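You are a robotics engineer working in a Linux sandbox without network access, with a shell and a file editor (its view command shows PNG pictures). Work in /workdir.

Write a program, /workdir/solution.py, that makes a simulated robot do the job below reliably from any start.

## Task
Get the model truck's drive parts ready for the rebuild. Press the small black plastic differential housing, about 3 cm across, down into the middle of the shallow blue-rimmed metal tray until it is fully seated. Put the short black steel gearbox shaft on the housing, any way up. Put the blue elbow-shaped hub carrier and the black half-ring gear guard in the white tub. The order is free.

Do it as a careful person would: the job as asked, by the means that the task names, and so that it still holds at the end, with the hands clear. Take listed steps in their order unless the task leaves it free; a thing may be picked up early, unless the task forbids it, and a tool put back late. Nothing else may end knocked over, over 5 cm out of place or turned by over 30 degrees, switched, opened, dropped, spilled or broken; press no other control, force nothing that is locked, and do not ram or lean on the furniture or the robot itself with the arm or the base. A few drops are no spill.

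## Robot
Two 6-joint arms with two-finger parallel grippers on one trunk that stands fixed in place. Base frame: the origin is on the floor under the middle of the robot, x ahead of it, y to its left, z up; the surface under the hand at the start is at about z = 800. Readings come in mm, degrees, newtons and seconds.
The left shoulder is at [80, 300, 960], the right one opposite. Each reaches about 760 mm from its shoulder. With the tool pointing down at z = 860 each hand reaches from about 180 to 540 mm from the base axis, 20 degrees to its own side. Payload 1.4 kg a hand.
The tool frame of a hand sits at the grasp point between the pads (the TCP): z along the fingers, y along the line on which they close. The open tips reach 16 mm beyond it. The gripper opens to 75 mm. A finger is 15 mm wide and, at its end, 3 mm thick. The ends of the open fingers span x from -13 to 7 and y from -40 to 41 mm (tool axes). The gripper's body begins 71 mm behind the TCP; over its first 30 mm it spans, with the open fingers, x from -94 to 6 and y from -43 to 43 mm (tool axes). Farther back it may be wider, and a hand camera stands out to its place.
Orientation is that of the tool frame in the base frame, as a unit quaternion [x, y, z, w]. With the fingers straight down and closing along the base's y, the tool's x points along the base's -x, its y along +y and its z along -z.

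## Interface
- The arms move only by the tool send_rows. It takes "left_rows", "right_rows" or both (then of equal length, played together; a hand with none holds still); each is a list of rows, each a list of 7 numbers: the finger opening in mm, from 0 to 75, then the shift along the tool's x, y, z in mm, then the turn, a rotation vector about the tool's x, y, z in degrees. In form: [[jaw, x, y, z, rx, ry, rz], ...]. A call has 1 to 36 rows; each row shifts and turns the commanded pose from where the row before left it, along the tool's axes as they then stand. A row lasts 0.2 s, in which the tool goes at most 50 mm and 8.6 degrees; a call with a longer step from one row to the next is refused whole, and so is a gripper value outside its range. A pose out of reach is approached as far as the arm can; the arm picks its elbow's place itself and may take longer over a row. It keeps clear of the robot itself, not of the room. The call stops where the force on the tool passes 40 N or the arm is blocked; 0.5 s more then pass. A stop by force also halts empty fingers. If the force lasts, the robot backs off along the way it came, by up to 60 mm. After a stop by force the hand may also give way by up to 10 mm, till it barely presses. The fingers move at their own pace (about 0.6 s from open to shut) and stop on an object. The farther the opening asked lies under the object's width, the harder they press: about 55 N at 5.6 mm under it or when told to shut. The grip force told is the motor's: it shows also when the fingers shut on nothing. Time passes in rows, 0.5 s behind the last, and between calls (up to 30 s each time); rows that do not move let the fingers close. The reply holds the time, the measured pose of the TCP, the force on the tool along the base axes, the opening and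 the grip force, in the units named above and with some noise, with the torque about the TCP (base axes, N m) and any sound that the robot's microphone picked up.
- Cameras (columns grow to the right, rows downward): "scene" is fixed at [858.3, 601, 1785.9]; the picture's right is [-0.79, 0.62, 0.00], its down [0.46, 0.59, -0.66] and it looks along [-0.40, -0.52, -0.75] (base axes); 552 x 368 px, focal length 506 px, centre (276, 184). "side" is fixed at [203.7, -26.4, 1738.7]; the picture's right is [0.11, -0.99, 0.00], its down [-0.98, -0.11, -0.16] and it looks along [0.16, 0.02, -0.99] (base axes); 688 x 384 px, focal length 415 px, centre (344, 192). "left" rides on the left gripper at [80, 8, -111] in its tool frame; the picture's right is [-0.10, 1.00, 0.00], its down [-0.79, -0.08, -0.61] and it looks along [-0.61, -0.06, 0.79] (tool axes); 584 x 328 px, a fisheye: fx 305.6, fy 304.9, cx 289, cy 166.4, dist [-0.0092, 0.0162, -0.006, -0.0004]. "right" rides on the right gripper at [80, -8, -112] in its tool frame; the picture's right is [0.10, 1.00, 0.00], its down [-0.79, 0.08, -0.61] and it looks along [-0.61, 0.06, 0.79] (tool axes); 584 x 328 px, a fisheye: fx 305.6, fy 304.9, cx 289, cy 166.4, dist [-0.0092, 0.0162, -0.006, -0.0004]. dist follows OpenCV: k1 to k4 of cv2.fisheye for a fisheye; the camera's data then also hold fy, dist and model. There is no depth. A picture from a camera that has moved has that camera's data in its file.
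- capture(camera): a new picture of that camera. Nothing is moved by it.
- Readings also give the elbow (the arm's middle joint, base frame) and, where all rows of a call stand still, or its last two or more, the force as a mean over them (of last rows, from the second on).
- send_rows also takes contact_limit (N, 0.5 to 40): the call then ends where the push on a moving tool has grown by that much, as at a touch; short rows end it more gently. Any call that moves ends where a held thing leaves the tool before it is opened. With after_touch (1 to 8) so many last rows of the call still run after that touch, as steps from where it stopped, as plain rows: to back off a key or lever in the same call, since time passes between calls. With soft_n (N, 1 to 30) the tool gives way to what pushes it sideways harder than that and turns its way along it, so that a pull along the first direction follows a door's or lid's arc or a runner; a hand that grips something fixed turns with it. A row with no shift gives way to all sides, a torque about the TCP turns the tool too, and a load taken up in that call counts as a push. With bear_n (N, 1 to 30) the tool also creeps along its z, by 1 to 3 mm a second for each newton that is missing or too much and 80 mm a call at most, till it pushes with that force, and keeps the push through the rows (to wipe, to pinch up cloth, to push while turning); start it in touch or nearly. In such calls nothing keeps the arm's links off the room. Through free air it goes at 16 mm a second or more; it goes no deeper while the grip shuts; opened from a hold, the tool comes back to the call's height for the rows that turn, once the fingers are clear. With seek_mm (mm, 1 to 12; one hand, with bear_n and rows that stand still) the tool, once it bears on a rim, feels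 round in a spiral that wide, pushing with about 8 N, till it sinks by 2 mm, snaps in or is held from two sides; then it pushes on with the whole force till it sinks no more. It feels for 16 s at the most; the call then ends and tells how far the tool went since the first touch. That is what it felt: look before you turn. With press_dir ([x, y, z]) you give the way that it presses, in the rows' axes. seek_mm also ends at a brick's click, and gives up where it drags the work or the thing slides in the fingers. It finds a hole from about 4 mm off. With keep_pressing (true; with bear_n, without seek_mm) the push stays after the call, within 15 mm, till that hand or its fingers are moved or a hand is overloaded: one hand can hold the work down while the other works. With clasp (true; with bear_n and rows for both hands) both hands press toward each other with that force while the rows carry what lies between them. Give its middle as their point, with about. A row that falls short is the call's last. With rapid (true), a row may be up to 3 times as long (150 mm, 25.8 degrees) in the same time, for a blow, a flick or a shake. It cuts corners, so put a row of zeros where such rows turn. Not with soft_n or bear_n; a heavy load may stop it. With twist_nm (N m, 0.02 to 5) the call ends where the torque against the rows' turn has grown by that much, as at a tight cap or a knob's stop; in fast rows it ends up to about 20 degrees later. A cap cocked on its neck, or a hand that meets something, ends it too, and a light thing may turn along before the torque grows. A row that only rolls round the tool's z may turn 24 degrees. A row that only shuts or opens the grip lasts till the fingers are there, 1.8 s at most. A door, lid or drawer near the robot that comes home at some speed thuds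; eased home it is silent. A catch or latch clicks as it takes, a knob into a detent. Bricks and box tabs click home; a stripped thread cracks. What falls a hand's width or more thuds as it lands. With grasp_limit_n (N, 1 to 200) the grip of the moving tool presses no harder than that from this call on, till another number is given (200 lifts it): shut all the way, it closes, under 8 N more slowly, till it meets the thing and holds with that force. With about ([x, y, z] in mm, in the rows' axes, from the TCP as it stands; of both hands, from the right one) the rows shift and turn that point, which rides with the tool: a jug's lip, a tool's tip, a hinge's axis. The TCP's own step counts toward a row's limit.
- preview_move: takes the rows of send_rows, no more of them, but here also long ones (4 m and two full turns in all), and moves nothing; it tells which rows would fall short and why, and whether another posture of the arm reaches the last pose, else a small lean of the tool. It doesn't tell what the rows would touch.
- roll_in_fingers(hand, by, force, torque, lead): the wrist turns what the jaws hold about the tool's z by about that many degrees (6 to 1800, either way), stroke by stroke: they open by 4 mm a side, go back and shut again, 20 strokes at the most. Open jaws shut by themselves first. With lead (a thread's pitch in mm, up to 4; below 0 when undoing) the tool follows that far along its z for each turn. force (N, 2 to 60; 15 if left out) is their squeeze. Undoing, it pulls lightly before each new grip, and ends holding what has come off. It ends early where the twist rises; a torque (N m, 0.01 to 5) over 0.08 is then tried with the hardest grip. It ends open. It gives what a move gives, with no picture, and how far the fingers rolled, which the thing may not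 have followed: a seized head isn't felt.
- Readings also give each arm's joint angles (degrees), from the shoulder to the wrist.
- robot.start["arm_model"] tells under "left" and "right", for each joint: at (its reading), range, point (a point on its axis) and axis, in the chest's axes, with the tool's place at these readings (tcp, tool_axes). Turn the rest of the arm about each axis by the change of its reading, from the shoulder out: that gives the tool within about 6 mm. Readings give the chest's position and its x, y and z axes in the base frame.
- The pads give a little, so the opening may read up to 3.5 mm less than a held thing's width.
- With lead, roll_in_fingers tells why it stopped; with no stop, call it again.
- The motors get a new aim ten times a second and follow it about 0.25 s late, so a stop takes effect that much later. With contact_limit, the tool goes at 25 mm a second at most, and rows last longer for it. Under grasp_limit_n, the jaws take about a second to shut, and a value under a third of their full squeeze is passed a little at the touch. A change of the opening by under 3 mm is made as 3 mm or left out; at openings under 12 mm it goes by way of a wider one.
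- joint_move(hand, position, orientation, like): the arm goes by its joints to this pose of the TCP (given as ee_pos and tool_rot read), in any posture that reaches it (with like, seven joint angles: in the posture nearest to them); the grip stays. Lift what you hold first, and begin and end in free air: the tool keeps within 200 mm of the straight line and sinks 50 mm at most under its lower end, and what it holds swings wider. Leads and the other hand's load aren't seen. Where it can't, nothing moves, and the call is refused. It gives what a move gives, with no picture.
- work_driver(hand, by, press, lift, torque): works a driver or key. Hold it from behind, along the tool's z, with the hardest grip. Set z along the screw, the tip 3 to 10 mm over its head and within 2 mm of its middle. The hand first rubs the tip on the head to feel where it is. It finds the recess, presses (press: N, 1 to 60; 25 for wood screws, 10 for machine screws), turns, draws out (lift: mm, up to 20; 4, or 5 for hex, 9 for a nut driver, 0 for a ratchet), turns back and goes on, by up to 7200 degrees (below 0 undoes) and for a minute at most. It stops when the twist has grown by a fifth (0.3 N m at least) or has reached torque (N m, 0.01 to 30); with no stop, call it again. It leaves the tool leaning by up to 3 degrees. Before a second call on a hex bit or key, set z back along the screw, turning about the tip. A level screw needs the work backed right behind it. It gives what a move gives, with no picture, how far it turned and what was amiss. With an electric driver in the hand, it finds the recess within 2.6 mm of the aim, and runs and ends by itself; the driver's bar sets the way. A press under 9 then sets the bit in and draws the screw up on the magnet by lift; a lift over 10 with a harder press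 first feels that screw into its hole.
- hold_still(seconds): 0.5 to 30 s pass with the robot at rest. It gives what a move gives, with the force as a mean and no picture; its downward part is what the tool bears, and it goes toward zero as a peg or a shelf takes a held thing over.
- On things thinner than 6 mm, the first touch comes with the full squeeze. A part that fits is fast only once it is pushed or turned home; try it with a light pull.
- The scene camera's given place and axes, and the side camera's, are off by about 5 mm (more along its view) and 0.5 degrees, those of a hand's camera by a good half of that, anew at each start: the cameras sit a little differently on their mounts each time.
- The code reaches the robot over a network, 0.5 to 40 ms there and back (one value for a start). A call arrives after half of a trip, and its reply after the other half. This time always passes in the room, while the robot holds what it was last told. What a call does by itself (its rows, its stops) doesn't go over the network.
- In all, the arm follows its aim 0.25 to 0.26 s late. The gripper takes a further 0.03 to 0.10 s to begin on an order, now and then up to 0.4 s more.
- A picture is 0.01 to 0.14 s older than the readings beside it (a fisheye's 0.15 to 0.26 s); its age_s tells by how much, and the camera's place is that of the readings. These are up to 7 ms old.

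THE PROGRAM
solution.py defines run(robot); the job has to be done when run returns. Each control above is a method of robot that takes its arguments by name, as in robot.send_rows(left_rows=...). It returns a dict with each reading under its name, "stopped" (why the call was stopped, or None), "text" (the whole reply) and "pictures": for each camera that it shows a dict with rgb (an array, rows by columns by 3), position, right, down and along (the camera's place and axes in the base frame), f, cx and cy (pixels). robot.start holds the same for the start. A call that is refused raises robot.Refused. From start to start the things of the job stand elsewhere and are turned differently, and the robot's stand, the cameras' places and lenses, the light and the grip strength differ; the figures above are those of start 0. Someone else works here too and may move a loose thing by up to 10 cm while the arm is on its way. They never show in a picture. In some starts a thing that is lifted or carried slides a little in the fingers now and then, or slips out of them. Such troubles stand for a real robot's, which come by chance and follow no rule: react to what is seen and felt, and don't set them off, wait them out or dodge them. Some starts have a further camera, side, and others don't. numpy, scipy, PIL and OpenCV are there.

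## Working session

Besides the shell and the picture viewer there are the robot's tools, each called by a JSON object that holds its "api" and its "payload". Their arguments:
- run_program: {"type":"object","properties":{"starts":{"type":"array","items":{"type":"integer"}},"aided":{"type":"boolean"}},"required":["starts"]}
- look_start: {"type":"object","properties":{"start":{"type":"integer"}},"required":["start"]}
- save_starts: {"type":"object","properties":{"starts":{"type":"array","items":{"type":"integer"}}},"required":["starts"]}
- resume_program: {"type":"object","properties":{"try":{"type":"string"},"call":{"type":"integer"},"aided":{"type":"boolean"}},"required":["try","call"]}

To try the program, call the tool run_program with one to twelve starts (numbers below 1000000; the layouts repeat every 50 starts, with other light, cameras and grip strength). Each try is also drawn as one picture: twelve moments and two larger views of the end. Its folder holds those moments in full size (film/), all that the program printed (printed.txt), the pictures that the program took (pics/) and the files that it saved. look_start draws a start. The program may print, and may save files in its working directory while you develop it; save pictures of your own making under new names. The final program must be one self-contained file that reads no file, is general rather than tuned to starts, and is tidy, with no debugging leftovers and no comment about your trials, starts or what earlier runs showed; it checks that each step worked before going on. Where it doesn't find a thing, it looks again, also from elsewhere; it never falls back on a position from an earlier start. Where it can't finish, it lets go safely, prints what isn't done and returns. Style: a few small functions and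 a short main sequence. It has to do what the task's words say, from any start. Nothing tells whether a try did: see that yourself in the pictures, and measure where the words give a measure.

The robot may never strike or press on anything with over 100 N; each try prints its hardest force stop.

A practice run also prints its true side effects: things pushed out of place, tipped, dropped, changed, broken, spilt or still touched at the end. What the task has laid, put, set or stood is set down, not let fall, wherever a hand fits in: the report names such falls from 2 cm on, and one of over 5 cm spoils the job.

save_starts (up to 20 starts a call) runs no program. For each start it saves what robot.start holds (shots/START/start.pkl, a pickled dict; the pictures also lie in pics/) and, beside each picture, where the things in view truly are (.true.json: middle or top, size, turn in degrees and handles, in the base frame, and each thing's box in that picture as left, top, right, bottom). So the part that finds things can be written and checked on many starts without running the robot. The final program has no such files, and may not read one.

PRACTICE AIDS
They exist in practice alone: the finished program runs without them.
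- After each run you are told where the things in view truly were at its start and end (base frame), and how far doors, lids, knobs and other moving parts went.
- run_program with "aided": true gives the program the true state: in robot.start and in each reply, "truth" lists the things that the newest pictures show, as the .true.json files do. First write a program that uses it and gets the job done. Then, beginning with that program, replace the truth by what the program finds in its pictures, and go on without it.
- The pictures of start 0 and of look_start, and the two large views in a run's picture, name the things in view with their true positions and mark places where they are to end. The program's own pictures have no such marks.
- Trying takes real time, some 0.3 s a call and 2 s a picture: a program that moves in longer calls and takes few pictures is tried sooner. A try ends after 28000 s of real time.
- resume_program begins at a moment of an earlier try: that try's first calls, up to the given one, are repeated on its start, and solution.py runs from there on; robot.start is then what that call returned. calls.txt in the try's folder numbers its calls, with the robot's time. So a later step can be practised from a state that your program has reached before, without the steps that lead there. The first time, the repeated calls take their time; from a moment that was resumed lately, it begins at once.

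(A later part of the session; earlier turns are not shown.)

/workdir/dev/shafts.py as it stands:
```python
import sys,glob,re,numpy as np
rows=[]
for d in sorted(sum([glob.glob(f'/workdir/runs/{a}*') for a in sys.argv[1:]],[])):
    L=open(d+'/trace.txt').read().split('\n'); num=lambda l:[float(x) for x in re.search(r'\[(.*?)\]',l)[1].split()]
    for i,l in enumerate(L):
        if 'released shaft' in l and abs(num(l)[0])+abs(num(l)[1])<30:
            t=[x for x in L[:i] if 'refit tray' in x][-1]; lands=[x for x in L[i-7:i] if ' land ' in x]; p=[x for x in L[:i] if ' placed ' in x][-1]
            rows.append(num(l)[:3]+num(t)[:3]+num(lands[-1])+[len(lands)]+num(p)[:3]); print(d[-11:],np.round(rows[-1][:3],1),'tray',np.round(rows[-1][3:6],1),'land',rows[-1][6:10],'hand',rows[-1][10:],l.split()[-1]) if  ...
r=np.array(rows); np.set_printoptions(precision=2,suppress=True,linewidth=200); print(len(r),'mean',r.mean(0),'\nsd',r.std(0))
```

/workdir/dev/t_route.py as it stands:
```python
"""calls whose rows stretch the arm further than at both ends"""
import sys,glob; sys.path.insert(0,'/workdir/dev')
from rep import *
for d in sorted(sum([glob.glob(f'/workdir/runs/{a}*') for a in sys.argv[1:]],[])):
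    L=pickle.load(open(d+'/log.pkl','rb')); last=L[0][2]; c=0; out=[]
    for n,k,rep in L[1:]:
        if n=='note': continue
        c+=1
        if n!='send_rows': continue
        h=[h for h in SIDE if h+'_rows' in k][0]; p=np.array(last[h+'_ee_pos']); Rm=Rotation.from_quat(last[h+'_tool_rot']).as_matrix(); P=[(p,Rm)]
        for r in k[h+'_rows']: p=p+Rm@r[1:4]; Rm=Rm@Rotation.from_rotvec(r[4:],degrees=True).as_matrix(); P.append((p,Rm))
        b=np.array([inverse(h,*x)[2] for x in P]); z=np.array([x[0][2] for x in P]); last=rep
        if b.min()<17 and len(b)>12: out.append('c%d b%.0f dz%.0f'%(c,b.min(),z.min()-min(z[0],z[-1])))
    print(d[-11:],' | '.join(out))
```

{"api": "run_program", "payload": {"starts": [71,69,80,77,81,83,87,88,78,68], "aided": true}}

```text
start 71: the program ran to its end; ended at 841 s after 369 calls; force stops 0; side effects: none; picture: runs/061_start71/film.png
truly, at the start (base frame, mm): differential housing middle [457.0, 139.0, 806.0], turned -74.0 degrees; blue parts tray top [491.0, 13.0, 802.0], turned -16.0 degrees; gearbox shaft middle [376.0, -148.0, 805.0], turned 149.0 degrees; blue hub carrier middle [252.0, 81.0, 808.0], turned -158.0 degrees; screw tub middle [506.0, -87.0, 834.0], turned -88.0 degrees; gear guard middle [579.0, 215.0, 810.0], turned 143.0 degrees; swollen battery pack middle [525.0, -250.0, 815.0], turned -85.0 degrees; wire offcut middle [530.0, 315.0, 804.0], turned -90.0 degrees; wire offcut middle [570.0, 296.0, 804.0], turned -90.0 degrees; front right wheel hub middle [517.0, 459.0, 854.0], turned to 0.0 degrees (shut 0.0, open 360.0); outer pack socket middle [576.0, 358.0, 806.0], turned -16.0 degrees; black battery lead middle [593.0, 436.0, 852.0]; red battery lead middle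 [599.0, 434.0, 853.0]; open tin of tip tinner middle [645.0, -265.0, 805.0], turned -90.0 degrees; wide wedge shim middle [631.0, 393.0, 804.0], turned -90.0 degrees; slanted shim middle [625.0, 410.0, 804.0], turned -108.0 degrees
truly, at the end (base frame, mm): differential housing middle [496.0, 9.0, 808.0], turned 131.0 degrees; blue parts tray top [494.0, 9.0, 802.0], turned -15.0 degrees; gearbox shaft middle [496.0, 14.0, 819.0], turned -145.0 degrees; blue hub carrier middle [497.0, -85.0, 814.0], turned 134.0 degrees; screw tub middle [507.0, -87.0, 834.0], turned -88.0 degrees; gear guard middle [528.0, -81.0, 813.0], turned 97.0 degrees; front right wheel hub middle [517.0, 459.0, 854.0], turned to 0.0 degrees (shut 0.0, open 360.0); wire offcut middle [530.0, 315.0, 804.0], turned -90.0 degrees; swollen battery pack middle [525.0, -250.0, 815.0], turned -85.0 degrees; black battery lead middle [593.0, 436.0, 852.0]; outer pack socket middle [576.0, 358.0, 806.0], turned -16.0 degrees; red battery lead middle [599.0, 434.0, 853.0]; wire offcut middle [570.0, 296.0, 804.0], turned -90.0 degrees; black power lead middle [594.0, 534.0, 873.0]; red power lead middle [599.0, 527.0, 877.0]; front outer door latch middle [592.0, 547.0, 869.0], turned to 0.0 degrees (shut 0.0, open 90.0)
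truly, parts that move: front right wheel hub turns from 0 (shut) to 360 (open) degrees: 0 at the start, 0 to 0 on the way, 0 at the end; steering wheel turns from -35 (shut) to 35 (open) degrees: -0 at the start, -0 to -0 on the way, -0 at the end; transmitter power switch slides from 0 (shut) to 8 (open) mm: 0 at the start, 0 to 0 on the way, 0 at the end; throttle trigger slides from 0 (shut) to 12 (open) mm: -0 at the start, -0 to -0 on the way, -0 at the end; front outer door latch turns from 0 (shut) to 90 (open) degrees: 0 at the start, 0 to 0 on the way, 0 at the end

start 69: the program ran to its end; ended at 510 s after 219 calls; force stops 0; side effects: none; picture: runs/061_start69/film.png
truly, at the start (base frame, mm): differential housing middle [468.0, 155.0, 806.0], turned 41.0 degrees; blue parts tray top [582.0, -6.0, 802.0], turned 15.0 degrees; gearbox shaft middle [312.0, -87.0, 805.0], turned -33.0 degrees; blue hub carrier middle [427.0, -128.0, 808.0], turned -98.0 degrees; screw tub middle [560.0, -139.0, 834.0], turned -150.0 degrees; gear guard middle [608.0, 148.0, 810.0], turned -34.0 degrees; 8 mm socket screw middle [565.0, 324.0, 804.0], turned -90.0 degrees; swollen battery pack middle [575.0, -300.0, 815.0], turned -85.0 degrees; wire offcut middle [580.0, 265.0, 804.0], turned -90.0 degrees; front right wheel hub middle [567.0, 409.0, 854.0], turned to 0.0 degrees (shut 0.0, open 360.0); outer pack socket middle [626.0, 308.0, 806.0], turned -16.0 degrees; wire offcut middle [620.0, 246.0, 804.0], turned -90.0 degrees; balance plug middle [608.0, 438.0, 847.0], turned -90.0 degrees; black battery lead middle [643.0, 386.0, 852.0]; red battery lead middle [649.0, 384.0, 853.0]; wire offcut middle [562.0, 511.0, 804.0],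 turned -90.0 degrees
truly, at the end (base frame, mm): differential housing middle [575.0, 1.0, 808.0], turned 169.0 degrees; blue parts tray top [575.0, -1.0, 802.0], turned 12.0 degrees; gearbox shaft middle [568.0, 4.0, 820.0], turned 12.0 degrees; blue hub carrier middle [557.0, -117.0, 812.0], turned -90.0 degrees; screw tub middle [560.0, -139.0, 834.0], turned -150.0 degrees; gear guard middle [581.0, -149.0, 813.0], turned -52.0 degrees; front right wheel hub middle [567.0, 409.0, 854.0], turned to 0.0 degrees (shut 0.0, open 360.0); swollen battery pack middle [575.0, -300.0, 815.0], turned -85.0 degrees; balance plug middle [608.0, 438.0, 847.0], turned -90.0 degrees; wire offcut middle [580.0, 265.0, 804.0], turned -90.0 degrees; black battery lead middle [643.0, 386.0, 852.0]; red battery lead middle [649.0, 384.0, 853.0]; black power lead middle [644.0, 484.0, 873.0]; outer pack socket middle [626.0, 308.0, 806.0], turned -16.0 degrees; red power lead middle [649.0, 477.0, 877.0]; front outer door latch middle [642.0, 497.0, 869.0], turned to 0.0 degrees (shut 0.0, open 90.0)
truly, parts that move: front right wheel hub turns from 0 (shut) to 360 (open) degrees: 0 at the start, 0 to 0 on the way, 0 at the end; steering wheel turns from -35 (shut) to 35 (open) degrees: -0 at the start, -0 to -0 on the way, -0 at the end; transmitter power switch slides from 0 (shut) to 8 (open) mm: 0 at the start, 0 to 0 on the way, 0 at the end; front outer door latch turns from 0 (shut) to 90 (open) degrees: 0 at the start, 0 to 0 on the way, 0 at the end; outer battery door turns from 0 (shut) to 90 (open) degrees: 90 at the start, 90 to 90 on the way, 90 at the end; throttle trigger slides from 0 (shut) to 12 (open) mm: -0 at the start, -0 to -0 on the way, -0 at the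 end

start 80: the program ran to its end; ended at 480 s after 216 calls; force stops 0; side effects: none; picture: runs/061_start80/film.png
truly, at the start (base frame, mm): differential housing middle [578.0, 88.0, 806.0], turned 75.0 degrees; blue parts tray top [644.0, -8.0, 802.0], turned -35.0 degrees; gearbox shaft middle [523.0, -44.0, 805.0], turned -165.0 degrees; blue hub carrier middle [355.0, 8.0, 808.0], turned 75.0 degrees; screw tub middle [688.0, -134.0, 834.0], turned 75.0 degrees; gear guard middle [691.0, 134.0, 810.0], turned 44.0 degrees; swollen battery pack middle [675.0, -300.0, 815.0], turned -85.0 degrees; front right wheel hub middle [667.0, 409.0, 854.0], turned to 0.0 degrees (shut 0.0, open 360.0); outer pack socket middle [726.0, 308.0, 806.0], turned -16.0 degrees; black battery lead middle [743.0, 386.0, 852.0]; red battery lead middle [749.0, 384.0, 853.0]; 12 mm socket screw middle [662.0, 567.0, 804.0], turned -90.0 degrees; slanted shim middle [775.0, 360.0, 804.0], turned -108.0 degrees; blue parts tray middle [644.0, -4.0, 806.0], turned -15.0 degrees; black power lead middle [744.0, 484.0, 873.0]; red power lead middle [749.0, 477.0, 877.0]
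truly, at the end (base frame, mm): differential housing middle [649.0, -5.0, 808.0], turned 85.0 degrees; blue parts tray top [648.0, -5.0, 802.0], turned -35.0 degrees; gearbox shaft middle [651.0, 0.0, 819.0], turned -67.0 degrees; blue hub carrier middle [694.0, -126.0, 831.0], turned 35.0 degrees; screw tub middle [685.0, -133.0, 834.0], turned 77.0 degrees; gear guard middle [687.0, -117.0, 813.0], turned 126.0 degrees; 8 mm socket screw middle [665.0, 324.0, 804.0], turned -90.0 degrees; swollen battery pack middle [675.0, -300.0, 815.0], turned -85.0 degrees; wire offcut middle [680.0, 265.0, 804.0], turned -90.0 degrees
truly, parts that move: front right wheel hub turns from 0 (shut) to 360 (open) degrees: 0 at the start, 0 to 0 on the way, 0 at the end; front outer door latch turns from 0 (shut) to 90 (open) degrees: 0 at the start, 0 to 0 on the way, 0 at the end; steering wheel turns from -35 (shut) to 35 (open) degrees: -0 at the start, -0 to -0 on the way, -0 at the end; transmitter power switch slides from 0 (shut) to 8 (open) mm: 0 at the start, 0 to 0 on the way, 0 at the end; throttle trigger slides from 0 (shut) to 12 (open) mm: -0 at the start, -0 to -0 on the way, -0 at the end; charger start key slides from 0 (shut) to 2 (open) mm: -0 at the start, -0 to -0 on the way, -0 at the end

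start 77: the program ran to its end; ended at 610 s after 275 calls; force stops 0; side effects: none; picture: runs/061_start77/film.png
truly, at the start (base frame, mm): differential housing middle [482.0, 21.0, 806.0], turned -56.0 degrees; blue parts tray top [625.0, -10.0, 802.0], turned 162.0 degrees; gearbox shaft middle [443.0, -114.0, 805.0], turned -57.0 degrees; blue hub carrier middle [396.0, -57.0, 808.0], turned 127.0 degrees; screw tub middle [614.0, -142.0, 834.0], turned -71.0 degrees; gear guard middle [620.0, 123.0, 810.0], turned -72.0 degrees; front right wheel hub middle [617.0, 359.0, 854.0], turned to 0.0 degrees (shut 0.0, open 360.0); swollen battery pack middle [625.0, -350.0, 815.0], turned -85.0 degrees; wire offcut middle [630.0, 215.0, 804.0], turned -90.0 degrees; outer pack socket middle [676.0, 258.0, 806.0], turned -16.0 degrees; black battery lead middle [693.0, 336.0, 852.0]; wire offcut middle [670.0, 196.0, 804.0], turned -90.0 degrees; red battery lead middle [699.0, 334.0, 853.0]; black power lead middle [694.0, 434.0, 873.0]; red power lead middle [699.0, 427.0, 877.0]; slanted shim middle [725.0, 310.0, 804.0], turned -108.0 degrees
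truly, at the end (base frame, mm): differential housing middle [625.0, -12.0, 808.0], turned -92.0 degrees; blue parts tray top [627.0, -9.0, 802.0], turned 163.0 degrees; gearbox shaft middle [622.0, -12.0, 820.0], turned 108.0 degrees; blue hub carrier middle [609.0, -138.0, 822.0], turned 87.0 degrees; screw tub middle [613.0, -142.0, 834.0], turned -70.0 degrees; gear guard middle [637.0, -156.0, 813.0], turned -94.0 degrees; front right wheel hub middle [617.0, 359.0, 854.0], turned to 0.0 degrees (shut 0.0, open 360.0); swollen battery pack middle [625.0, -350.0, 815.0], turned -85.0 degrees; 8 mm socket screw middle [615.0, 274.0, 804.0], turned -90.0 degrees; wire offcut middle [630.0, 215.0, 804.0], turned -90.0 degrees; black power lead middle [694.0, 434.0, 873.0]; outer battery door middle [666.0, 507.0, 818.0], turned to 90.0 degrees (shut 0.0, open 90.0); red power lead middle [699.0, 427.0, 877.0]; black battery lead middle [693.0, 336.0, 852.0]; parts list middle [609.0, 620.0, 803.0], its own corners [[577.0, 651.0, 802.0], [574.0, 593.0, 802.0], [641.0, 589.0, 802.0], [644.0, 647.0, 802.0]], 100% lying open; red battery lead middle [699.0, 334.0, 853.0]
truly, parts that move: front right wheel hub turns from 0 (shut) to 360 (open) degrees: 0 at the start, 0 to 0 on the way, 0 at the end; steering wheel turns from -35 (shut) to 35 (open) degrees: -0 at the start, -0 to -0 on the way, -0 at the end; outer battery door turns from 0 (shut) to 90 (open) degrees: 90 at the start, 90 to 90 on the way, 90 at the end; transmitter power switch slides from 0 (shut) to 8 (open) mm: 0 at the start, 0 to 0 on the way, 0 at the end; throttle trigger slides from 0 (shut) to 12 (open) mm: -0 at the start, -0 to -0 on the way, -0 at the end; front outer door latch turns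 from 0 (shut) to 90 (open) degrees: 0 at the start, 0 to 0 on the way, 0 at the end

start 81: the program ran to its end; ended at 430 s after 187 calls; force stops 0; side effects: none; picture: runs/061_start81/film.png
truly, at the start (base frame, mm): differential housing middle [366.0, 165.0, 806.0], turned 41.0 degrees; blue parts tray top [562.0, 30.0, 802.0], turned 97.0 degrees; gearbox shaft middle [341.0, -36.0, 805.0], turned 0.0 degrees; blue hub carrier middle [481.0, 108.0, 808.0], turned 12.0 degrees; screw tub middle [571.0, -91.0, 834.0], turned -2.0 degrees; gear guard middle [647.0, 86.0, 810.0], turned -179.0 degrees; swollen battery pack middle [625.0, -250.0, 815.0], turned -85.0 degrees; 8 mm socket screw middle [615.0, 374.0, 804.0], turned -90.0 degrees; front right wheel hub middle [617.0, 459.0, 854.0], turned to 0.0 degrees (shut 0.0, open 360.0); wire offcut middle [670.0, 296.0, 804.0], turned -90.0 degrees; outer pack socket middle [676.0, 358.0, 806.0], turned -16.0 degrees; blue parts tray middle [559.0, 28.0, 806.0], turned 117.0 degrees; balance plug middle [658.0, 488.0, 847.0], turned -90.0 degrees; black battery lead middle [693.0, 436.0, 852.0]; red battery lead middle [699.0, 434.0, 853.0]; wire offcut middle [612.0, 561.0, 804.0], turned -90.0 degrees
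truly, at the end (base frame, mm): differential housing middle [560.0, 30.0, 808.0], turned 65.0 degrees; blue parts tray top [562.0, 30.0, 802.0], turned 97.0 degrees; gearbox shaft middle [563.0, 32.0, 819.0], turned -96.0 degrees; blue hub carrier middle [576.0, -78.0, 812.0], turned 63.0 degrees; screw tub middle [570.0, -90.0, 834.0], turned -1.0 degrees; gear guard middle [546.0, -89.0, 813.0], turned 118.0 degrees; front right wheel hub middle [617.0, 459.0, 854.0], turned to 0.0 degrees (shut 0.0, open 360.0); wire offcut middle [630.0, 315.0, 804.0], turned -90.0 degrees; swollen battery pack middle [625.0, -250.0, 815.0], turned -85.0 degrees; balance plug middle [658.0, 488.0, 847.0], turned -90.0 degrees; outer pack socket middle [676.0, 358.0, 806.0], turned -16.0 degrees; black battery lead middle [693.0, 436.0, 852.0]; wire offcut middle [670.0, 296.0, 804.0], turned -90.0 degrees; red battery lead middle [699.0, 434.0, 853.0]; black power lead middle [694.0, 534.0, 873.0]; red power lead middle [699.0, 527.0, 877.0]
truly, parts that move: front right wheel hub turns from 0 (shut) to 360 (open) degrees: 0 at the start, 0 to 0 on the way, 0 at the end; steering wheel turns from -35 (shut) to 35 (open) degrees: -0 at the start, -0 to -0 on the way, -0 at the end; transmitter power switch slides from 0 (shut) to 8 (open) mm: 0 at the start, 0 to 0 on the way, 0 at the end; throttle trigger slides from 0 (shut) to 12 (open) mm: -0 at the start, -0 to -0 on the way, -0 at the end; front outer door latch turns from 0 (shut) to 90 (open) degrees: 0 at the start, 0 to 0 on the way, 0 at the end

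start 83: the program ran to its end; ended at 744 s after 296 calls; force stops 0; side effects: none; picture: runs/061_start83/film.png
truly, at the start (base frame, mm): differential housing middle [429.0, 159.0, 806.0], turned 59.0 degrees; blue parts tray top [640.0, 97.0, 802.0], turned 154.0 degrees; gearbox shaft middle [505.0, 11.0, 805.0], turned 85.0 degrees; blue hub carrier middle [418.0, 49.0, 808.0], turned -158.0 degrees; screw tub middle [626.0, -62.0, 834.0], turned 126.0 degrees; gear guard middle [670.0, 226.0, 810.0], turned -168.0 degrees; swollen battery pack middle [625.0, -250.0, 815.0], turned -85.0 degrees; wire offcut middle [630.0, 315.0, 804.0], turned -90.0 degrees; front right wheel hub middle [617.0, 459.0, 854.0], turned to 0.0 degrees (shut 0.0, open 360.0); outer pack socket middle [676.0, 358.0, 806.0], turned -16.0 degrees; black battery lead middle [693.0, 436.0, 852.0]; blue parts tray middle [640.0, 94.0, 806.0], turned 174.0 degrees; red battery lead middle [699.0, 434.0, 853.0]; wire offcut middle [612.0, 561.0, 804.0], turned -90.0 degrees; slanted shim middle [725.0, 410.0, 804.0], turned -108.0 degrees; open tin of tip tinner middle [745.0, -265.0, 805.0], turned -90.0 degrees
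truly, at the end (base frame, mm): differential housing middle [642.0, 95.0, 808.0], turned 41.0 degrees; blue parts tray top [641.0, 97.0, 802.0], turned 154.0 degrees; gearbox shaft middle [646.0, 94.0, 819.0], turned -121.0 degrees; blue hub carrier middle [631.0, -54.0, 831.0], turned 116.0 degrees; screw tub middle [626.0, -62.0, 834.0], turned 126.0 degrees; gear guard middle [642.0, -62.0, 814.0], turned 2.0 degrees; front right wheel hub middle [617.0, 459.0, 854.0], turned to 0.0 degrees (shut 0.0, open 360.0); 8 mm socket screw middle [615.0, 374.0, 804.0], turned -90.0 degrees; wire offcut middle [630.0, 315.0, 804.0], turned -90.0 degrees; swollen battery pack middle [625.0, -250.0, 815.0], turned -85.0 degrees; outer pack socket middle [676.0, 358.0, 806.0], turned -16.0 degrees; black battery lead middle [693.0, 436.0, 852.0]; wire offcut middle [670.0, 296.0, 804.0], turned -90.0 degrees; red battery lead middle [699.0, 434.0, 853.0]; black power lead middle [694.0, 534.0, 873.0]; red power lead middle [699.0, 527.0, 877.0]
truly, parts that move: front right wheel hub turns from 0 (shut) to 360 (open) degrees: 0 at the start, 0 to 0 on the way, 0 at the end; steering wheel turns from -35 (shut) to 35 (open) degrees: -0 at the start, -0 to -0 on the way, -0 at the end; transmitter power switch slides from 0 (shut) to 8 (open) mm: 0 at the start, 0 to 0 on the way, 0 at the end; throttle trigger slides from 0 (shut) to 12 (open) mm: -0 at the start, -0 to -0 on the way, -0 at the end

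start 87: the program ran to its end; ended at 436 s after 198 calls; force stops 0; side effects: none; picture: runs/061_start87/film.png
truly, at the start (base frame, mm): differential housing middle [514.0, 146.0, 806.0], turned -119.0 degrees; blue parts tray top [662.0, 65.0, 802.0], turned -177.0 degrees; gearbox shaft middle [438.0, -127.0, 805.0], turned -59.0 degrees; blue hub carrier middle [388.0, 87.0, 808.0], turned -11.0 degrees; screw tub middle [564.0, -70.0, 834.0], turned 79.0 degrees; gear guard middle [664.0, 145.0, 810.0], turned -15.0 degrees; swollen battery pack middle [625.0, -250.0, 815.0], turned -85.0 degrees; front right wheel hub middle [617.0, 459.0, 854.0], turned to 0.0 degrees (shut 0.0, open 360.0); outer pack socket middle [676.0, 358.0, 806.0], turned -16.0 degrees; balance plug middle [658.0, 488.0, 847.0], turned -90.0 degrees; black battery lead middle [693.0, 436.0, 852.0]; red battery lead middle [699.0, 434.0, 853.0]; wire offcut middle [612.0, 561.0, 804.0], turned -90.0 degrees; slanted shim middle [725.0, 410.0, 804.0], turned -108.0 degrees; wide wedge shim middle [731.0, 393.0, 804.0], turned -90.0 degrees; open tin of tip tinner middle [745.0, -265.0, 805.0], turned -90.0 degrees
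truly, at the end (base frame, mm): differential housing middle [663.0, 64.0, 808.0], turned -169.0 degrees; blue parts tray top [662.0, 65.0, 802.0], turned -177.0 degrees; gearbox shaft middle [660.0, 63.0, 820.0], turned 27.0 degrees; blue hub carrier middle [580.0, -66.0, 822.0], turned -106.0 degrees; screw tub middle [564.0, -70.0, 834.0], turned 79.0 degrees; gear guard middle [564.0, -89.0, 813.0], turned -65.0 degrees; front right wheel hub middle [617.0, 459.0, 854.0], turned to 0.0 degrees (shut 0.0, open 360.0); wire offcut middle [630.0, 315.0, 804.0], turned -90.0 degrees; swollen battery pack middle [625.0, -250.0, 815.0], turned -85.0 degrees; outer pack socket middle [676.0, 358.0, 806.0], turned -16.0 degrees; black battery lead middle [693.0, 436.0, 852.0]; wire offcut middle [670.0, 296.0, 804.0], turned -90.0 degrees; red battery lead middle [699.0, 434.0, 853.0]; black power lead middle [694.0, 534.0, 873.0]; red power lead middle [699.0, 527.0, 877.0]
truly, parts that move: front right wheel hub turns from 0 (shut) to 360 (open) degrees: 0 at the start, 0 to 0 on the way, 0 at the end; steering wheel turns from -35 (shut) to 35 (open) degrees: -0 at the start, -0 to -0 on the way, -0 at the end; transmitter power switch slides from 0 (shut) to 8 (open) mm: 0 at the start, 0 to 0 on the way, 0 at the end; throttle trigger slides from 0 (shut) to 12 (open) mm: -0 at the start, -0 to -0 on the way, -0 at the end

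start 88: the program ran to its end; ended at 454 s after 197 calls; force stops 0; side effects: none; picture: runs/061_start88/film.png
truly, at the start (base frame, mm): differential housing middle [402.0, 193.0, 806.0], turned 22.0 degrees; blue parts tray top [556.0, 4.0, 802.0], turned -71.0 degrees; gearbox shaft middle [336.0, -75.0, 805.0], turned 166.0 degrees; blue hub carrier middle [342.0, 133.0, 808.0], turned -120.0 degrees; screw tub middle [480.0, -150.0, 834.0], turned -90.0 degrees; gear guard middle [464.0, 111.0, 810.0], turned 107.0 degrees; swollen battery pack middle [525.0, -300.0, 815.0], turned -85.0 degrees; 8 mm socket screw middle [515.0, 324.0, 804.0], turned -90.0 degrees; wire offcut middle [530.0, 265.0, 804.0], turned -90.0 degrees; front right wheel hub middle [517.0, 409.0, 854.0], turned to 0.0 degrees (shut 0.0, open 360.0); outer pack socket middle [576.0, 308.0, 806.0], turned -16.0 degrees; wire offcut middle [570.0, 246.0, 804.0], turned -90.0 degrees; black battery lead middle [593.0, 386.0, 852.0]; red battery lead middle [599.0, 384.0, 853.0]; slanted shim middle [625.0, 360.0, 804.0], turned -108.0 degrees; wire offcut middle [512.0, 511.0, 804.0], turned -90.0 degrees
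truly, at the end (base frame, mm): differential housing middle [557.0, 3.0, 808.0], turned 69.0 degrees; blue parts tray top [556.0, 4.0, 802.0], turned -71.0 degrees; gearbox shaft middle [560.0, 5.0, 819.0], turned -90.0 degrees; blue hub carrier middle [503.0, -160.0, 820.0], turned 128.0 degrees; screw tub middle [480.0, -150.0, 834.0], turned -90.0 degrees; gear guard middle [478.0, -132.0, 813.0], turned 122.0 degrees; front right wheel hub middle [517.0, 409.0, 854.0], turned to 0.0 degrees (shut 0.0, open 360.0); swollen battery pack middle [525.0, -300.0, 815.0], turned -85.0 degrees; wire offcut middle [530.0, 265.0, 804.0], turned -90.0 degrees; black battery lead middle [593.0, 386.0, 852.0]; red battery lead middle [599.0, 384.0, 853.0]; black power lead middle [594.0, 484.0, 873.0]; red power lead middle [599.0, 477.0, 877.0]; outer pack socket middle [576.0, 308.0, 806.0], turned -16.0 degrees; front outer door latch middle [592.0, 497.0, 869.0], turned to 0.0 degrees (shut 0.0, open 90.0); red power lead middle [607.0, 506.0, 884.0]
truly, parts that move: front right wheel hub turns from 0 (shut) to 360 (open) degrees: 0 at the start, 0 to 0 on the way, 0 at the end; steering wheel turns from -35 (shut) to 35 (open) degrees: -0 at the start, -0 to -0 on the way, -0 at the end; transmitter power switch slides from 0 (shut) to 8 (open) mm: 0 at the start, 0 to 0 on the way, 0 at the end; throttle trigger slides from 0 (shut) to 12 (open) mm: -0 at the start, -0 to -0 on the way, -0 at the end; front outer door latch turns from 0 (shut) to 90 (open) degrees: 0 at the start, 0 to 0 on the way, 0 at the end; outer battery door turns from 0 (shut) to 90 (open) degrees: 90 at the start, 90 to 90 on the way, 90 at the end

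start 78: the program ran to its end; ended at 501 s after 219 calls; force stops 0; side effects: none; picture: runs/061_start78/film.png
truly, at the start (base frame, mm): differential housing middle [424.0, 107.0, 806.0], turned 17.0 degrees; blue parts tray top [568.0, 12.0, 802.0], turned 117.0 degrees; gearbox shaft middle [372.0, -133.0, 805.0], turned 47.0 degrees; blue hub carrier middle [452.0, -68.0, 808.0], turned -15.0 degrees; screw tub middle [596.0, -184.0, 834.0], turned 111.0 degrees; gear guard middle [670.0, 33.0, 810.0], turned -45.0 degrees; front right wheel hub middle [617.0, 359.0, 854.0], turned to 0.0 degrees (shut 0.0, open 360.0); 8 mm socket screw middle [615.0, 274.0, 804.0], turned -90.0 degrees; swollen battery pack middle [625.0, -350.0, 815.0], turned -85.0 degrees; wire offcut middle [630.0, 215.0, 804.0], turned -90.0 degrees; outer pack socket middle [676.0, 258.0, 806.0], turned -16.0 degrees; black battery lead middle [693.0, 336.0, 852.0]; red battery lead middle [699.0, 334.0, 853.0]; black power lead middle [694.0, 434.0, 873.0]; red power lead middle [699.0, 427.0, 877.0]; slanted shim middle [725.0, 310.0, 804.0], turned -108.0 degrees
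truly, at the end (base frame, mm): differential housing middle [564.0, 13.0, 808.0], turned 65.0 degrees; blue parts tray top [567.0, 12.0, 802.0], turned 117.0 degrees; gearbox shaft middle [569.0, 15.0, 819.0], turned -97.0 degrees; blue hub carrier middle [573.0, -177.0, 816.0], turned -128.0 degrees; screw tub middle [595.0, -184.0, 834.0], turned 111.0 degrees; gear guard middle [615.0, -191.0, 813.0], turned -50.0 degrees; front right wheel hub middle [617.0, 359.0, 854.0], turned to 0.0 degrees (shut 0.0, open 360.0); swollen battery pack middle [625.0, -350.0, 815.0], turned -85.0 degrees; 8 mm socket screw middle [615.0, 274.0, 804.0], turned -90.0 degrees; wire offcut middle [630.0, 215.0, 804.0], turned -90.0 degrees; black battery lead middle [693.0, 336.0, 852.0]; red battery lead middle [699.0, 334.0, 853.0]; outer pack socket middle [676.0, 258.0, 806.0], turned -16.0 degrees; wire offcut middle [670.0, 196.0, 804.0], turned -90.0 degrees
truly, parts that move: front right wheel hub turns from 0 (shut) to 360 (open) degrees: 0 at the start, 0 to 0 on the way, 0 at the end; steering wheel turns from -35 (shut) to 35 (open) degrees: -0 at the start, -0 to -0 on the way, -0 at the end; outer battery door turns from 0 (shut) to 90 (open) degrees: 90 at the start, 90 to 90 on the way, 90 at the end; front outer door latch turns from 0 (shut) to 90 (open) degrees: 0 at the start, 0 to 0 on the way, 0 at the end; transmitter power switch slides from 0 (shut) to 8 (open) mm: 0 at the start, 0 to 0 on the way, 0 at the end; throttle trigger slides from 0 (shut) to 12 (open) mm: -0 at the start, -0 to -0 on the way, -0 at the end

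start 68: the program ran to its end; ended at 509 s after 220 calls; force stops 0; side effects: none; picture: runs/061_start68/film.png
truly, at the start (base frame, mm): differential housing middle [357.0, 112.0, 806.0], turned 117.0 degrees; blue parts tray top [597.0, -19.0, 802.0], turned -111.0 degrees; gearbox shaft middle [469.0, -135.0, 805.0], turned 38.0 degrees; blue hub carrier middle [414.0, -72.0, 808.0], turned 64.0 degrees; screw tub middle [596.0, -139.0, 834.0], turned -166.0 degrees; gear guard middle [676.0, 174.0, 810.0], turned -157.0 degrees; 8 mm socket screw middle [615.0, 324.0, 804.0], turned -90.0 degrees; swollen battery pack middle [625.0, -300.0, 815.0], turned -85.0 degrees; front right wheel hub middle [617.0, 409.0, 854.0], turned to 0.0 degrees (shut 0.0, open 360.0); wire offcut middle [630.0, 265.0, 804.0], turned -90.0 degrees; wire offcut middle [670.0, 246.0, 804.0], turned -90.0 degrees; outer pack socket middle [676.0, 308.0, 806.0], turned -16.0 degrees; black battery lead middle [693.0, 386.0, 852.0]; wire offcut middle [612.0, 511.0, 804.0], turned -90.0 degrees; red battery lead middle [699.0, 384.0, 853.0]; slanted shim middle [725.0, 360.0, 804.0], turned -108.0 degrees
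truly, at the end (base frame, mm): differential housing middle [601.0, -18.0, 808.0], turned 32.0 degrees; blue parts tray top [598.0, -19.0, 802.0], turned -110.0 degrees; gearbox shaft middle [604.0, -19.0, 819.0], turned -130.0 degrees; blue hub carrier middle [608.0, -133.0, 812.0], turned 25.0 degrees; screw tub middle [596.0, -137.0, 834.0], turned -166.0 degrees; gear guard middle [571.0, -138.0, 813.0], turned 119.0 degrees; front right wheel hub middle [617.0, 409.0, 854.0], turned to 0.0 degrees (shut 0.0, open 360.0); swollen battery pack middle [625.0, -300.0, 815.0], turned -85.0 degrees; wire offcut middle [630.0, 265.0, 804.0], turned -90.0 degrees; black battery lead middle [693.0, 386.0, 852.0]; outer pack socket middle [676.0, 308.0, 806.0], turned -16.0 degrees; red battery lead middle [699.0, 384.0, 853.0]; black power lead middle [694.0, 484.0, 873.0]; red power lead middle [699.0, 477.0, 877.0]; front outer door latch middle [692.0, 497.0, 869.0], turned to 0.0 degrees (shut 0.0, open 90.0); wire offcut middle [670.0, 246.0, 804.0], turned -90.0 degrees
truly, parts that move: front right wheel hub turns from 0 (shut) to 360 (open) degrees: 0 at the start, 0 to 0 on the way, 0 at the end; steering wheel turns from -35 (shut) to 35 (open) degrees: -0 at the start, -0 to -0 on the way, -0 at the end; transmitter power switch slides from 0 (shut) to 8 (open) mm: 0 at the start, 0 to 0 on the way, 0 at the end; front outer door latch turns from 0 (shut) to 90 (open) degrees: 0 at the start, 0 to 0 on the way, 0 at the end; outer battery door turns from 0 (shut) to 90 (open) degrees: 90 at the start, 90 to 90 on the way, 90 at the end; throttle trigger slides from 0 (shut) to 12 (open) mm: -0 at the start, -0 to -0 on the way, -0 at the end
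```

```bash
cd /workdir; python dev/brief.py 061; python dev/shafts.py 061; python dev/t_route.py 061 | tail -12
```

```text
061_start68: BAD(c56 guard 1.39) <the guard is not where it was> | b46>b95 g | b85>b38 g | b99>b43 c | b90>b41 P8 h(-2.3,3.4,2) | b72>b77 s- | b102>b35 s(3.2,-1.0,11) seat0.42 t509
061_start69: | b37>b95 g | b76>b42 g | b96>b36 c | b108 <left arm: the housing has slipped out> | b41>b36 P10 h(0.4,2.0,2) | b89>b47 s(6.5,3.4,13) seat0.26 t509
061_start71: | b73>b39 g | b72>b48 c | b75>b44 P15 h(1.9,0.6,2) | b97>b74 s- | b65>b33 s(-0.7,27.8,-11) seat-0.46 RESCUE | b44 <missed the shaft> seat-1.59 RESCUE BAD(c280 tray 1.00) BAD(c282 tray 1.00) | b47>b82 s- | b44>b42 P15 h(1.9,0.5,2) | b85>b44 s(4.3,0.6,3) seat0.35 t840
061_start77: | b36>b83 g | b88>b37 g | b100>b34 c | b62 <missed the housing> | b65>b24 P7 h(-4.8,-4.7,2) | b35>b39 P7 h(1.0,3.5,2) | b66>b71 s- | b77>b30 s(2.2,-2.8,13) seat0.37 t610
061_start78: | b35>b110 g | b77>b35 g | b78>b33 c BAD(c123 housing 1.37) <the housing is not where it was> | b113>b38 P10 h(2.3,2.2,2) | b38>b86 s- | b92>b45 s(5.4,-0.6,11) seat0.48 t501
061_start80: | b34>b86 g | b88>b27 g | b115 BAD(c113 tub 0.46)>b28 c | b42>b32 P7 h(0.0,0.0,2) | b38>b20 s(4.9,1.8,10) seat0.35 t480
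061_start81: | b39>b95 g | b67>b38 g | b40>b55 c | b121>b30 P12 h(0.2,2.0,2) | b92>b35 s(3.5,0.1,11) seat0.47 t430
061_start83: | b47>b97 g BAD(c77 guard 1.30) <the guard is not where it was> 0 | b78 <right arm: the guard has shifted in the fingers>>b81 g 0 | b97 <right arm: the guard has slipped out> 0 | b93 BAD(c168 tub 0.46)>b32 g | b56>b35 c | b110>b38 P8 h(-1.8,1.4,2) | b44>b86 s- | b103>b41 s(4.1,-1.5,11) seat0.49 t743
061_start87: | b52>b33 g | b73>b49 c | b95>b34 P7 h(-0.9,1.1,2) | b83>b81 s- | b96>b40 s(1.9,1.8,13) seat0.31 t435
061_start88: | b42>b91 g | b70>b81 c | b125>b30 P10 h(0.9,-0.3,2) | b65>b76 s- | b78>b35 s(3.6,-0.1,11) seat0.48 t454
061_start68 [ 3.2 -1.  11. ] tray [-0.5 -2.4 -2.3] land [0.4, -0.6, -0.1, 1] hand [1.2, 2.6, 1.9] 4.0
061_start69 [ 6.5  3.4 13. ] tray [-1.6  2.3 -0.5] land [-0.9, -0.3, -0.9, 2] hand [1.7, -0.8, 1.8] 0.0
061_start71 [ -0.7  27.8 -11. ] tray [-0.3  0.3  1.1] land [-0.5, 0.9, -1.7, 1] hand [0.8, 0.9, 1.1] 90.0
061_start71 [4.3 0.6 3. ] tray [0.3 1.9 2.4] land [0.1, 0.2, 0.7, 1] hand [2.3, -0.1, -7.6] 135.0
061_start77 [ 2.2 -2.8 13. ] tray [ 0.4  1.6 -2. ] land [0.0, 0.6, -0.1, 1] hand [0.2, -0.2, 2.7] 0.0
061_start78 [ 5.4 -0.6 11. ] tray [-0.6  1.3 -2. ] land [0.8, -0.5, 0.5, 4] hand [1.1, -2.1, 1.0] 5.0
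061_start87 [ 1.9  1.8 13. ] tray [ 2.9 -2.8 -3.2] land [-0.7, 0.5, 0.5, 2] hand [1.4, 0.5, 3.1] 0.0
061_start88 [ 3.6 -0.1 11. ] tray [-0.3  1.6 -2.4] land [0.6, 1.1, 0.9, 3] hand [0.1, -1.5, 1.9] 4.0
11 mean [ 3.54  2.68  8.73  0.27  0.75 -1.24  0.09  0.32 -0.01  1.91  0.8  -0.39  0.91] 
sd [1.85 8.11 6.77 1.34 1.95 1.59 0.54 0.56 0.73 1.16 0.79 1.34 2.83]
061_start68 
061_start69 
061_start71 
061_start77 
061_start78 
061_start80 
061_start81 
061_start83 
061_start87 
061_start88 
```

```bash
cd /workdir && grep -n "" runs/061_start71/trace.txt | sed -e 's/  */ /g' | awk -F: '$1>38' | grep -v " land " | cut -c1-170 | head -90
```

```text
39:c120 p40 refit tray s 0.13 err [-0.5 0.5 0.2 0.4] tilt 0
40:c122 p41 refit tray s 0.13 err [-0.5 0.4 0.4 0.3] tilt 0
41:c124 p42 refit tray s 0.13 err [-0.4 0.5 0.5 0.2] tilt 0
42:c126 p43 refit tray s 0.13 err [-0.3 0.4 0.6 0.2] tilt 0
44:c127 p43 placed b44 14.0 [ 2. 0.7 -2.2 0.4] tilt 6
45:c129 p43 pressed 15 [-3.8, 2.0, 14.0]
46:c132 p43 released housing rel [ 1.9 0.6 2. 101. ] tilt 0.0
47:c138 p45 refit tray s 0.12 err [-0.8 0.1 0.6 0.3] tilt 0
48:c138 p45 refit housing s 0.21 err [-2.8 0.7 0.6 1.7] tilt 0
49:c138 p45 PLAN shaft 13.8 right [-8. 0. 5. 0. 8.8] 10 None [380. -20. 800. 0.]
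50:c141 p46 refit shaft s 0.13 err [-2. -0.9 0. 0.6] tilt 0
51:c143 p47 refit shaft s 0.14 err [-2. -0.6 0.1 0.2] tilt 0
52:c145 p48 refit shaft s 0.16 err [-1.8 -0.6 0.4 -0.2] tilt 0
53:c147 p49 refit shaft s 0.30 err [-1.8 -1. 0.7 -0.4] tilt 0
55:c149 p49 gripped b97 8.5 [ 1.4 -0.2] [ 1.6 -1.4 -0.7 0.7] tilt 0
56:c150 p49 lifted 8.5 [ 1.1 -0.6 -0.8 0.6] tilt 0
57:c150 p49 PLAN shaft 13.6 right [-6.6 0. 4.8 0. 8.8] 10 None [380. -20. 800. 0.]
59:c154 p49 placed b74 8.5 [ 3.2 -0. -0.6 1.1] tilt 1
60:c156 p49 released shaft rel [-41.5 103.8 -2. -84. ] tilt 0.0
61:c156 p49 PLAN shaft 10.3 left [-8. 0. 5. 0. 8.8] 10 housing [ 4. -0.5 12.5 180. ]
62:c160 p50 refit shaft s 0.13 err [-1.7 0.1 -0. 0. ] tilt 0
63:c162 p51 refit shaft s 0.14 err [-1.5 0.1 0.1 0.1] tilt 0
64:c164 p52 refit shaft s 0.14 err [-1.6 0.1 0.3 0.2] tilt 0
65:c166 p53 refit shaft s 0.17 err [-1.8 0. 0.5 0.3] tilt 0
67:c168 p53 gripped b65 8.7 [1.1 0.1] [ 2.2 -0.5 -0.5 0.7] tilt 0
68:c169 p53 lifted 8.5 [ 1.7 0.5 -1.5 0.7] tilt 1
69:c169 p53 PLAN shaft 10.1 left [-6.9 0. 5.1 0. 8.8] 10 housing [ 4. -0.5 12.5 180. ]
70:c172 p54 refit tray s 0.13 err [-0.3 0. 0.8 0.7] tilt 0
71:c174 p55 refit tray s 0.13 err [-0.2 0.2 1. 0.5] tilt 0
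72:c176 p56 refit tray s 0.13 err [-0.2 0.2 1.1 0.4] tilt 0
73:c178 p57 refit tray s 0.13 err [-0.3 0.3 1.1 0.5] tilt 0
75:c179 p57 placed b33 8.5 [0.8 0.9 1.1 0.2] tilt 1
76:c181 p57 released shaft rel [ -0.7 27.8 -11. 108. ] tilt 90.0
77:c188 p59 refit tray s 0.12 err [-0.7 -0.6 1.1 0.2] tilt 0
78:c188 p59 refit tray s 0.12 err [-0.1 0.3 1.1 0.6] tilt 0
79:c188 p59 refit tray s 0.13 err [-0. -0.8 1.2 0.2] tilt 0
80:c188 p59 refit tray s 0.12 err [-1.8 -0.2 1. -0.3] tilt 0
81:c188 p59 refit tray s 0.12 err [-1.5 -0.4 1.1 -0.4] tilt 0
82:c188 p59 shaft seat -0.46 beside 0.61 [-26. -8. 105.] true [ -25.2 -5.9 -9. -150. ]
83:c188 p59 PLAN shaft 15.0 left [ 2. -4. 4. 180. 8.] 10 10
84:c192 p60 refit tray s 0.14 err [-0.4 0.4 1.2 0.4] tilt 0
85:c194 p61 refit tray s 0.13 err [-0.3 0.5 1.3 0.4] tilt 0
86:c196 p62 refit tray s 0.13 err [-0.2 0.4 1.2 0.4] tilt 0
87:c198 p63 refit tray s 0.13 err [-0.1 0.4 1.2 0.3] tilt 0
93:c205 p63 gripped b44 0.0 [0.1 7.1] [ 0.4 14.4 -11.2 50.8] tilt 134
94:missed the shaft
95:c212 p65 search shaft 0.30 None 
96:c217 p67 search shaft 0.30 None 
97:c229 p73 search shaft 0.30 None 
98:c242 p79 search shaft 0.30 None 
99:c254 p85 search shaft 0.30 None 
100:c267 p91 search shaft 0.30 None 
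101:c273 p93 refit tray s 0.12 err [-1.3 -0.3 1.2 -0.2] tilt 0
102:c273 p93 refit tray s 0.12 err [-6.1 4.3 1.2 -0.5] tilt 0
103:c273 p93 refit tray s 0.14 err [-0.8 -0.2 1.3 0.4] tilt 0
104:c273 p93 refit tray s 0.12 err [-7.9 3.7 1.2 -1.4] tilt 0
105:c273 p93 refit tray s 0.12 err [-1.8 -0.5 1.1 -0.9] tilt 0
106:c273 p93 shaft seat -1.59 beside 0.52 [-26. -0. 90.] true [-26.5 -3.6 -7. 156. ]
107:c273 p93 PLAN shaft 14.2 right [ 2. -4. 4. 0. 8.] 20 20
108:c276 p94 refit tray s 0.12 err [-1.3 -1.7 1.1 -0.6] tilt 0
109:c278 p95 refit tray s 0.33 err [-1.2 -1.6 0.9 -0.6] tilt 0
110:c280 p96 refit tray s 1.00 err [-1.2 -1.5 0.8 -0.5] tilt 0
111:c282 p97 refit tray s 1.00 err [-1.2 -1.5 0.8 -0.5] tilt 0
113:c285 p97 gripped b47 8.5 [-0.9 -0.5] [-1.7 -5.3 -9.9 64.5] tilt 135
114:c286 p97 lifted 8.5 [ -2.6 -4.9 -11.1 64.4] tilt 135
115:c286 p97 PLAN shaft 6.6 right [ 1.1 -4. 3.5 0. 8.5] 20 None [360. 0. 800. 90.]
117:c290 p97 placed b82 8.5 [ -2.9 -5.3 -12.6 64.9] tilt 134
118:c292 p97 released shaft rel [-34.9 125.2 -12. 75. ] tilt 135.0
119:c292 p97 PLAN housing 3.6 left [ 0. 1.5 4.5 180. 14.3] 20 tray [ 0. 0. 2. 110.]
120:c296 p98 refit tray s 0.14 err [-0.7 0.4 1. 0.4] tilt 0
121:c298 p99 refit tray s 0.13 err [-0.6 1. 1.2 0.5] tilt 0
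122:c300 p100 refit tray s 0.13 err [-0.6 1.3 1.4 0.4] tilt 0
123:c302 p101 refit tray s 0.13 err [-0.3 1.5 1.6 0.3] tilt 0
125:c305 p101 gripped b44 14.3 [-0.5 -1.5] [ 1.6 1.1 -1.6 2.4] tilt 1
126:c306 p101 lifted 14.3 [ 1.2 0.7 -2.2 2.4] tilt 1
127:c306 p101 PLAN housing 1.7 left [ 0.5 1.5 3. -180. 14.3] 20 tray [ 0. 0. 2. 100.]
128:c309 p102 refit tray s 0.13 err [-0.6 2.6 1.6 0. ] tilt 0
129:c311 p103 refit tray s 0.13 err [-0.5 1.5 1.7 -0.6] tilt 0
130:c313 p104 refit tray s 0.12 err [-0.6 1.2 1.8 -0.6] tilt 0
131:c315 p105 refit tray s 0.13 err [-0.4 1.5 2. -0.3] tilt 0
133:c316 p105 placed b42 14.3 [ 1.2 0.9 -1.9 1.5] tilt 2
134:c318 p105 pressed 15 [3.4, -2.1, 15.8]
135:c321 p105 released housing rel [ 1.9 0.5 2. 101. ] tilt 0.0
136:c328 p107 refit tray s 0.14 err [-1.4 0.3 2. -0.3] tilt 0
137:c328 p107 refit housing s 0.26 err [-3.6 0.8 2. 2.9] tilt 0
138:c332 p109 search shaft 0.17 [365.2 -0.9 800. 628.7] err [ -0.5 1.8 10. 113.7] tilt 135
139:c337 p111 search shaft 0.16 [365.1 -0.8 800. 268.7] err [ -0.6 1.9 10. 113.7] tilt 135
140:c337 p111 PLAN shaft 10.7 left [-8. 0. 5. 0. 8.8] 20 housing [ 4. -0.5 12.5 180. ]
141:c341 p112 refit shaft s 0.13 err [ -0.6 1.6 10.1 114.1] tilt 135
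142:c343 p113 refit shaft s 0.13 err [ -0.6 1.7 10.1 113.9] tilt 135
```

View /workdir/runs/061_start71/film.png

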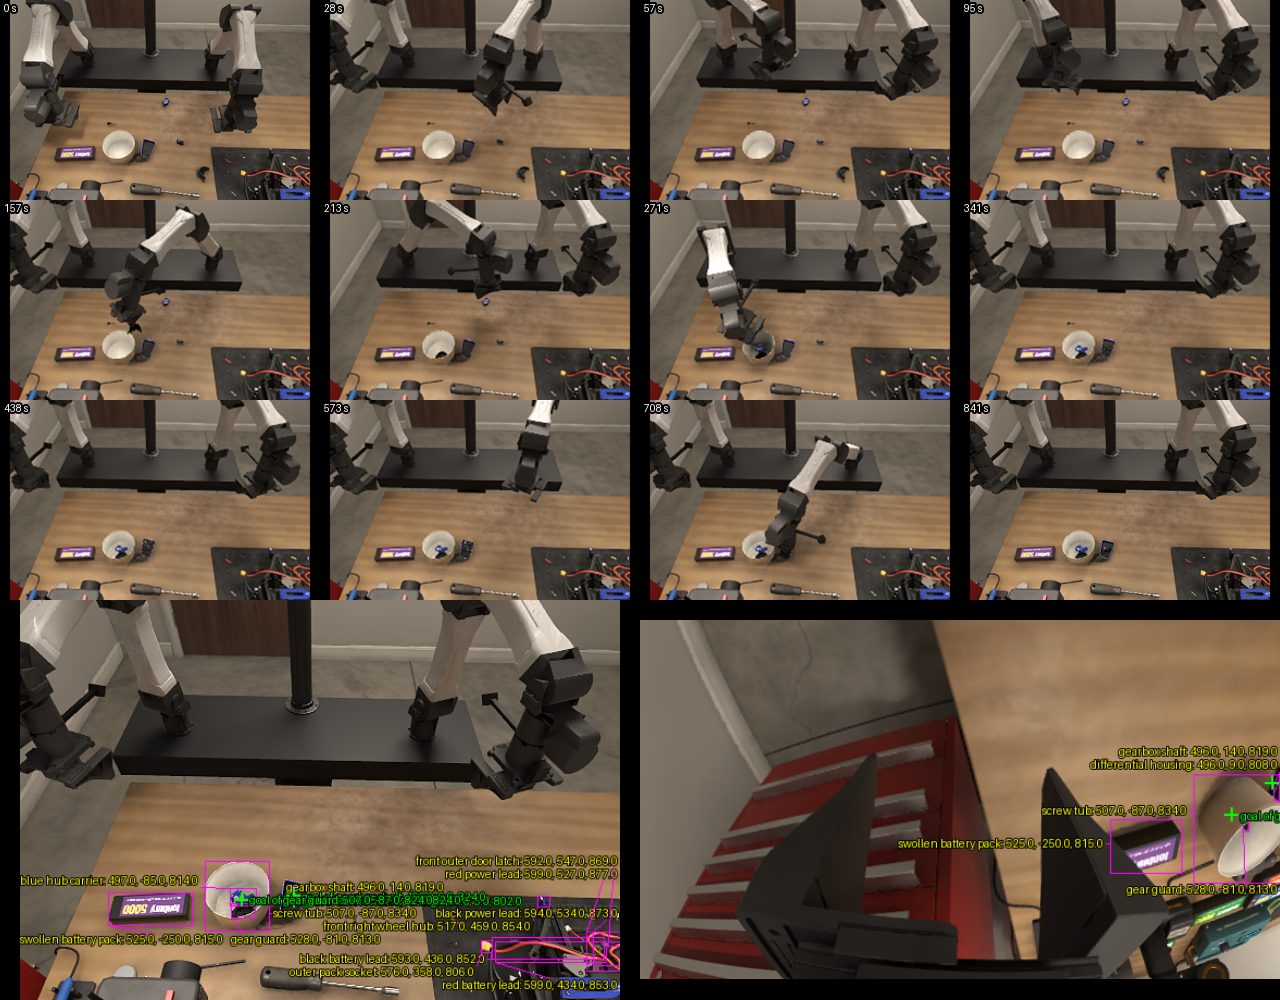

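```bash
cd /workdir && cat dev/hous2.py | head -40; cat dev/shafts.py; ls runs | sed 's/_start.*//' | uniq | tr '\n' ' '
```

```text
import sys; sys.path.insert(0,'/workdir/dev')
from rep import *
import glob
rows=[]
for d in sorted(sum([glob.glob(f'/workdir/runs/{a}*') for a in sys.argv[1:]],[])):
    L=pickle.load(open(d+'/log.pkl','rb')); T={}; hist=[]
    for n,k,rep in L:
        if n!='note':
            T={**T,**truth(rep)}; hist.append(T); continue
        if k['kind']=='refit' and k['name']=='tray': est=k['pose']
        if k['kind']=='placed' and k['load'][0]=='housing': P=k; T0=T
        if k['kind']=='released' and k['name']=='housing':
            st=P['stance']; R=turn(Z,-st[3]); T1=k['truth']; ld=P['load'][1]
            f=lambda a,b:(R@(a[:3]-b[:3]))[:2]
            if np.hypot(*f(T1['housing'],T1['tray']))>30: continue
            row=np.r_[ld[0],f(compose(st[:4],ld),est),f(T0['housing'],T0['tray']),f(T1['housing'],T1['tray']),f(T1['tray'],T0['tray']),T0['housing'][4],st[4],np.abs(wrap(ld[3]))]
            rows.append(row); print(d.split('/')[-1].ljust(12),'ah %4.1f  aimerr %4.1f %4.1f | before %4.1f %4.1f | after %4.1f %4.1f | traymove %4.1f %4.1f | roll %2.0f tilt %2.0f flip %3.0f'%tuple(row))
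rows=np.array(rows); print(rows.mean(0),'\n',rows.std(0))
import sys,glob,re,numpy as np
rows=[]
for d in sorted(sum([glob.glob(f'/workdir/runs/{a}*') for a in sys.argv[1:]],[])):
    L=open(d+'/trace.txt').read().split('\n'); num=lambda l:[float(x) for x in re.search(r'\[(.*?)\]',l)[1].split()]
    for i,l in enumerate(L):
        if 'released shaft' in l and abs(num(l)[0])+abs(num(l)[1])<30:
            t=[x for x in L[:i] if 'refit tray' in x][-1]; lands=[x for x in L[i-7:i] if ' land ' in x]; p=[x for x in L[:i] if ' placed ' in x][-1]
            rows.append(num(l)[:3]+num(t)[:3]+num(lands[-1])+[len(lands)]+num(p)[:3]); print(d[-11:],np.round(rows[-1][:3],1),'tray',np.round(rows[-1][3:6],1),'land',rows[-1][6:10],'hand',rows[-1][10:],l.split()[-1]) if rows[-1][0]>5 or rows[-1][0]<1 or abs(rows[-1][1])>2.5 or abs(rows[-1][5])>2 else 0
r=np.array(rows); np.set_printoptions(precision=2,suppress=True,linewidth=200); print(len(r),'mean',r.mean(0),'\nsd',r.std(0))
003 004 005 006 007 008 009 010 011 012 013 014 015 016 017 018 019 020 021 022 023 024 025 026 027 028 029 030 031 032 033 034 035 036 037 038 039 040 041 042 043 044 045 046 047 048 049 050 051 052 053 054 055 056 057 058 059 060 061 
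```

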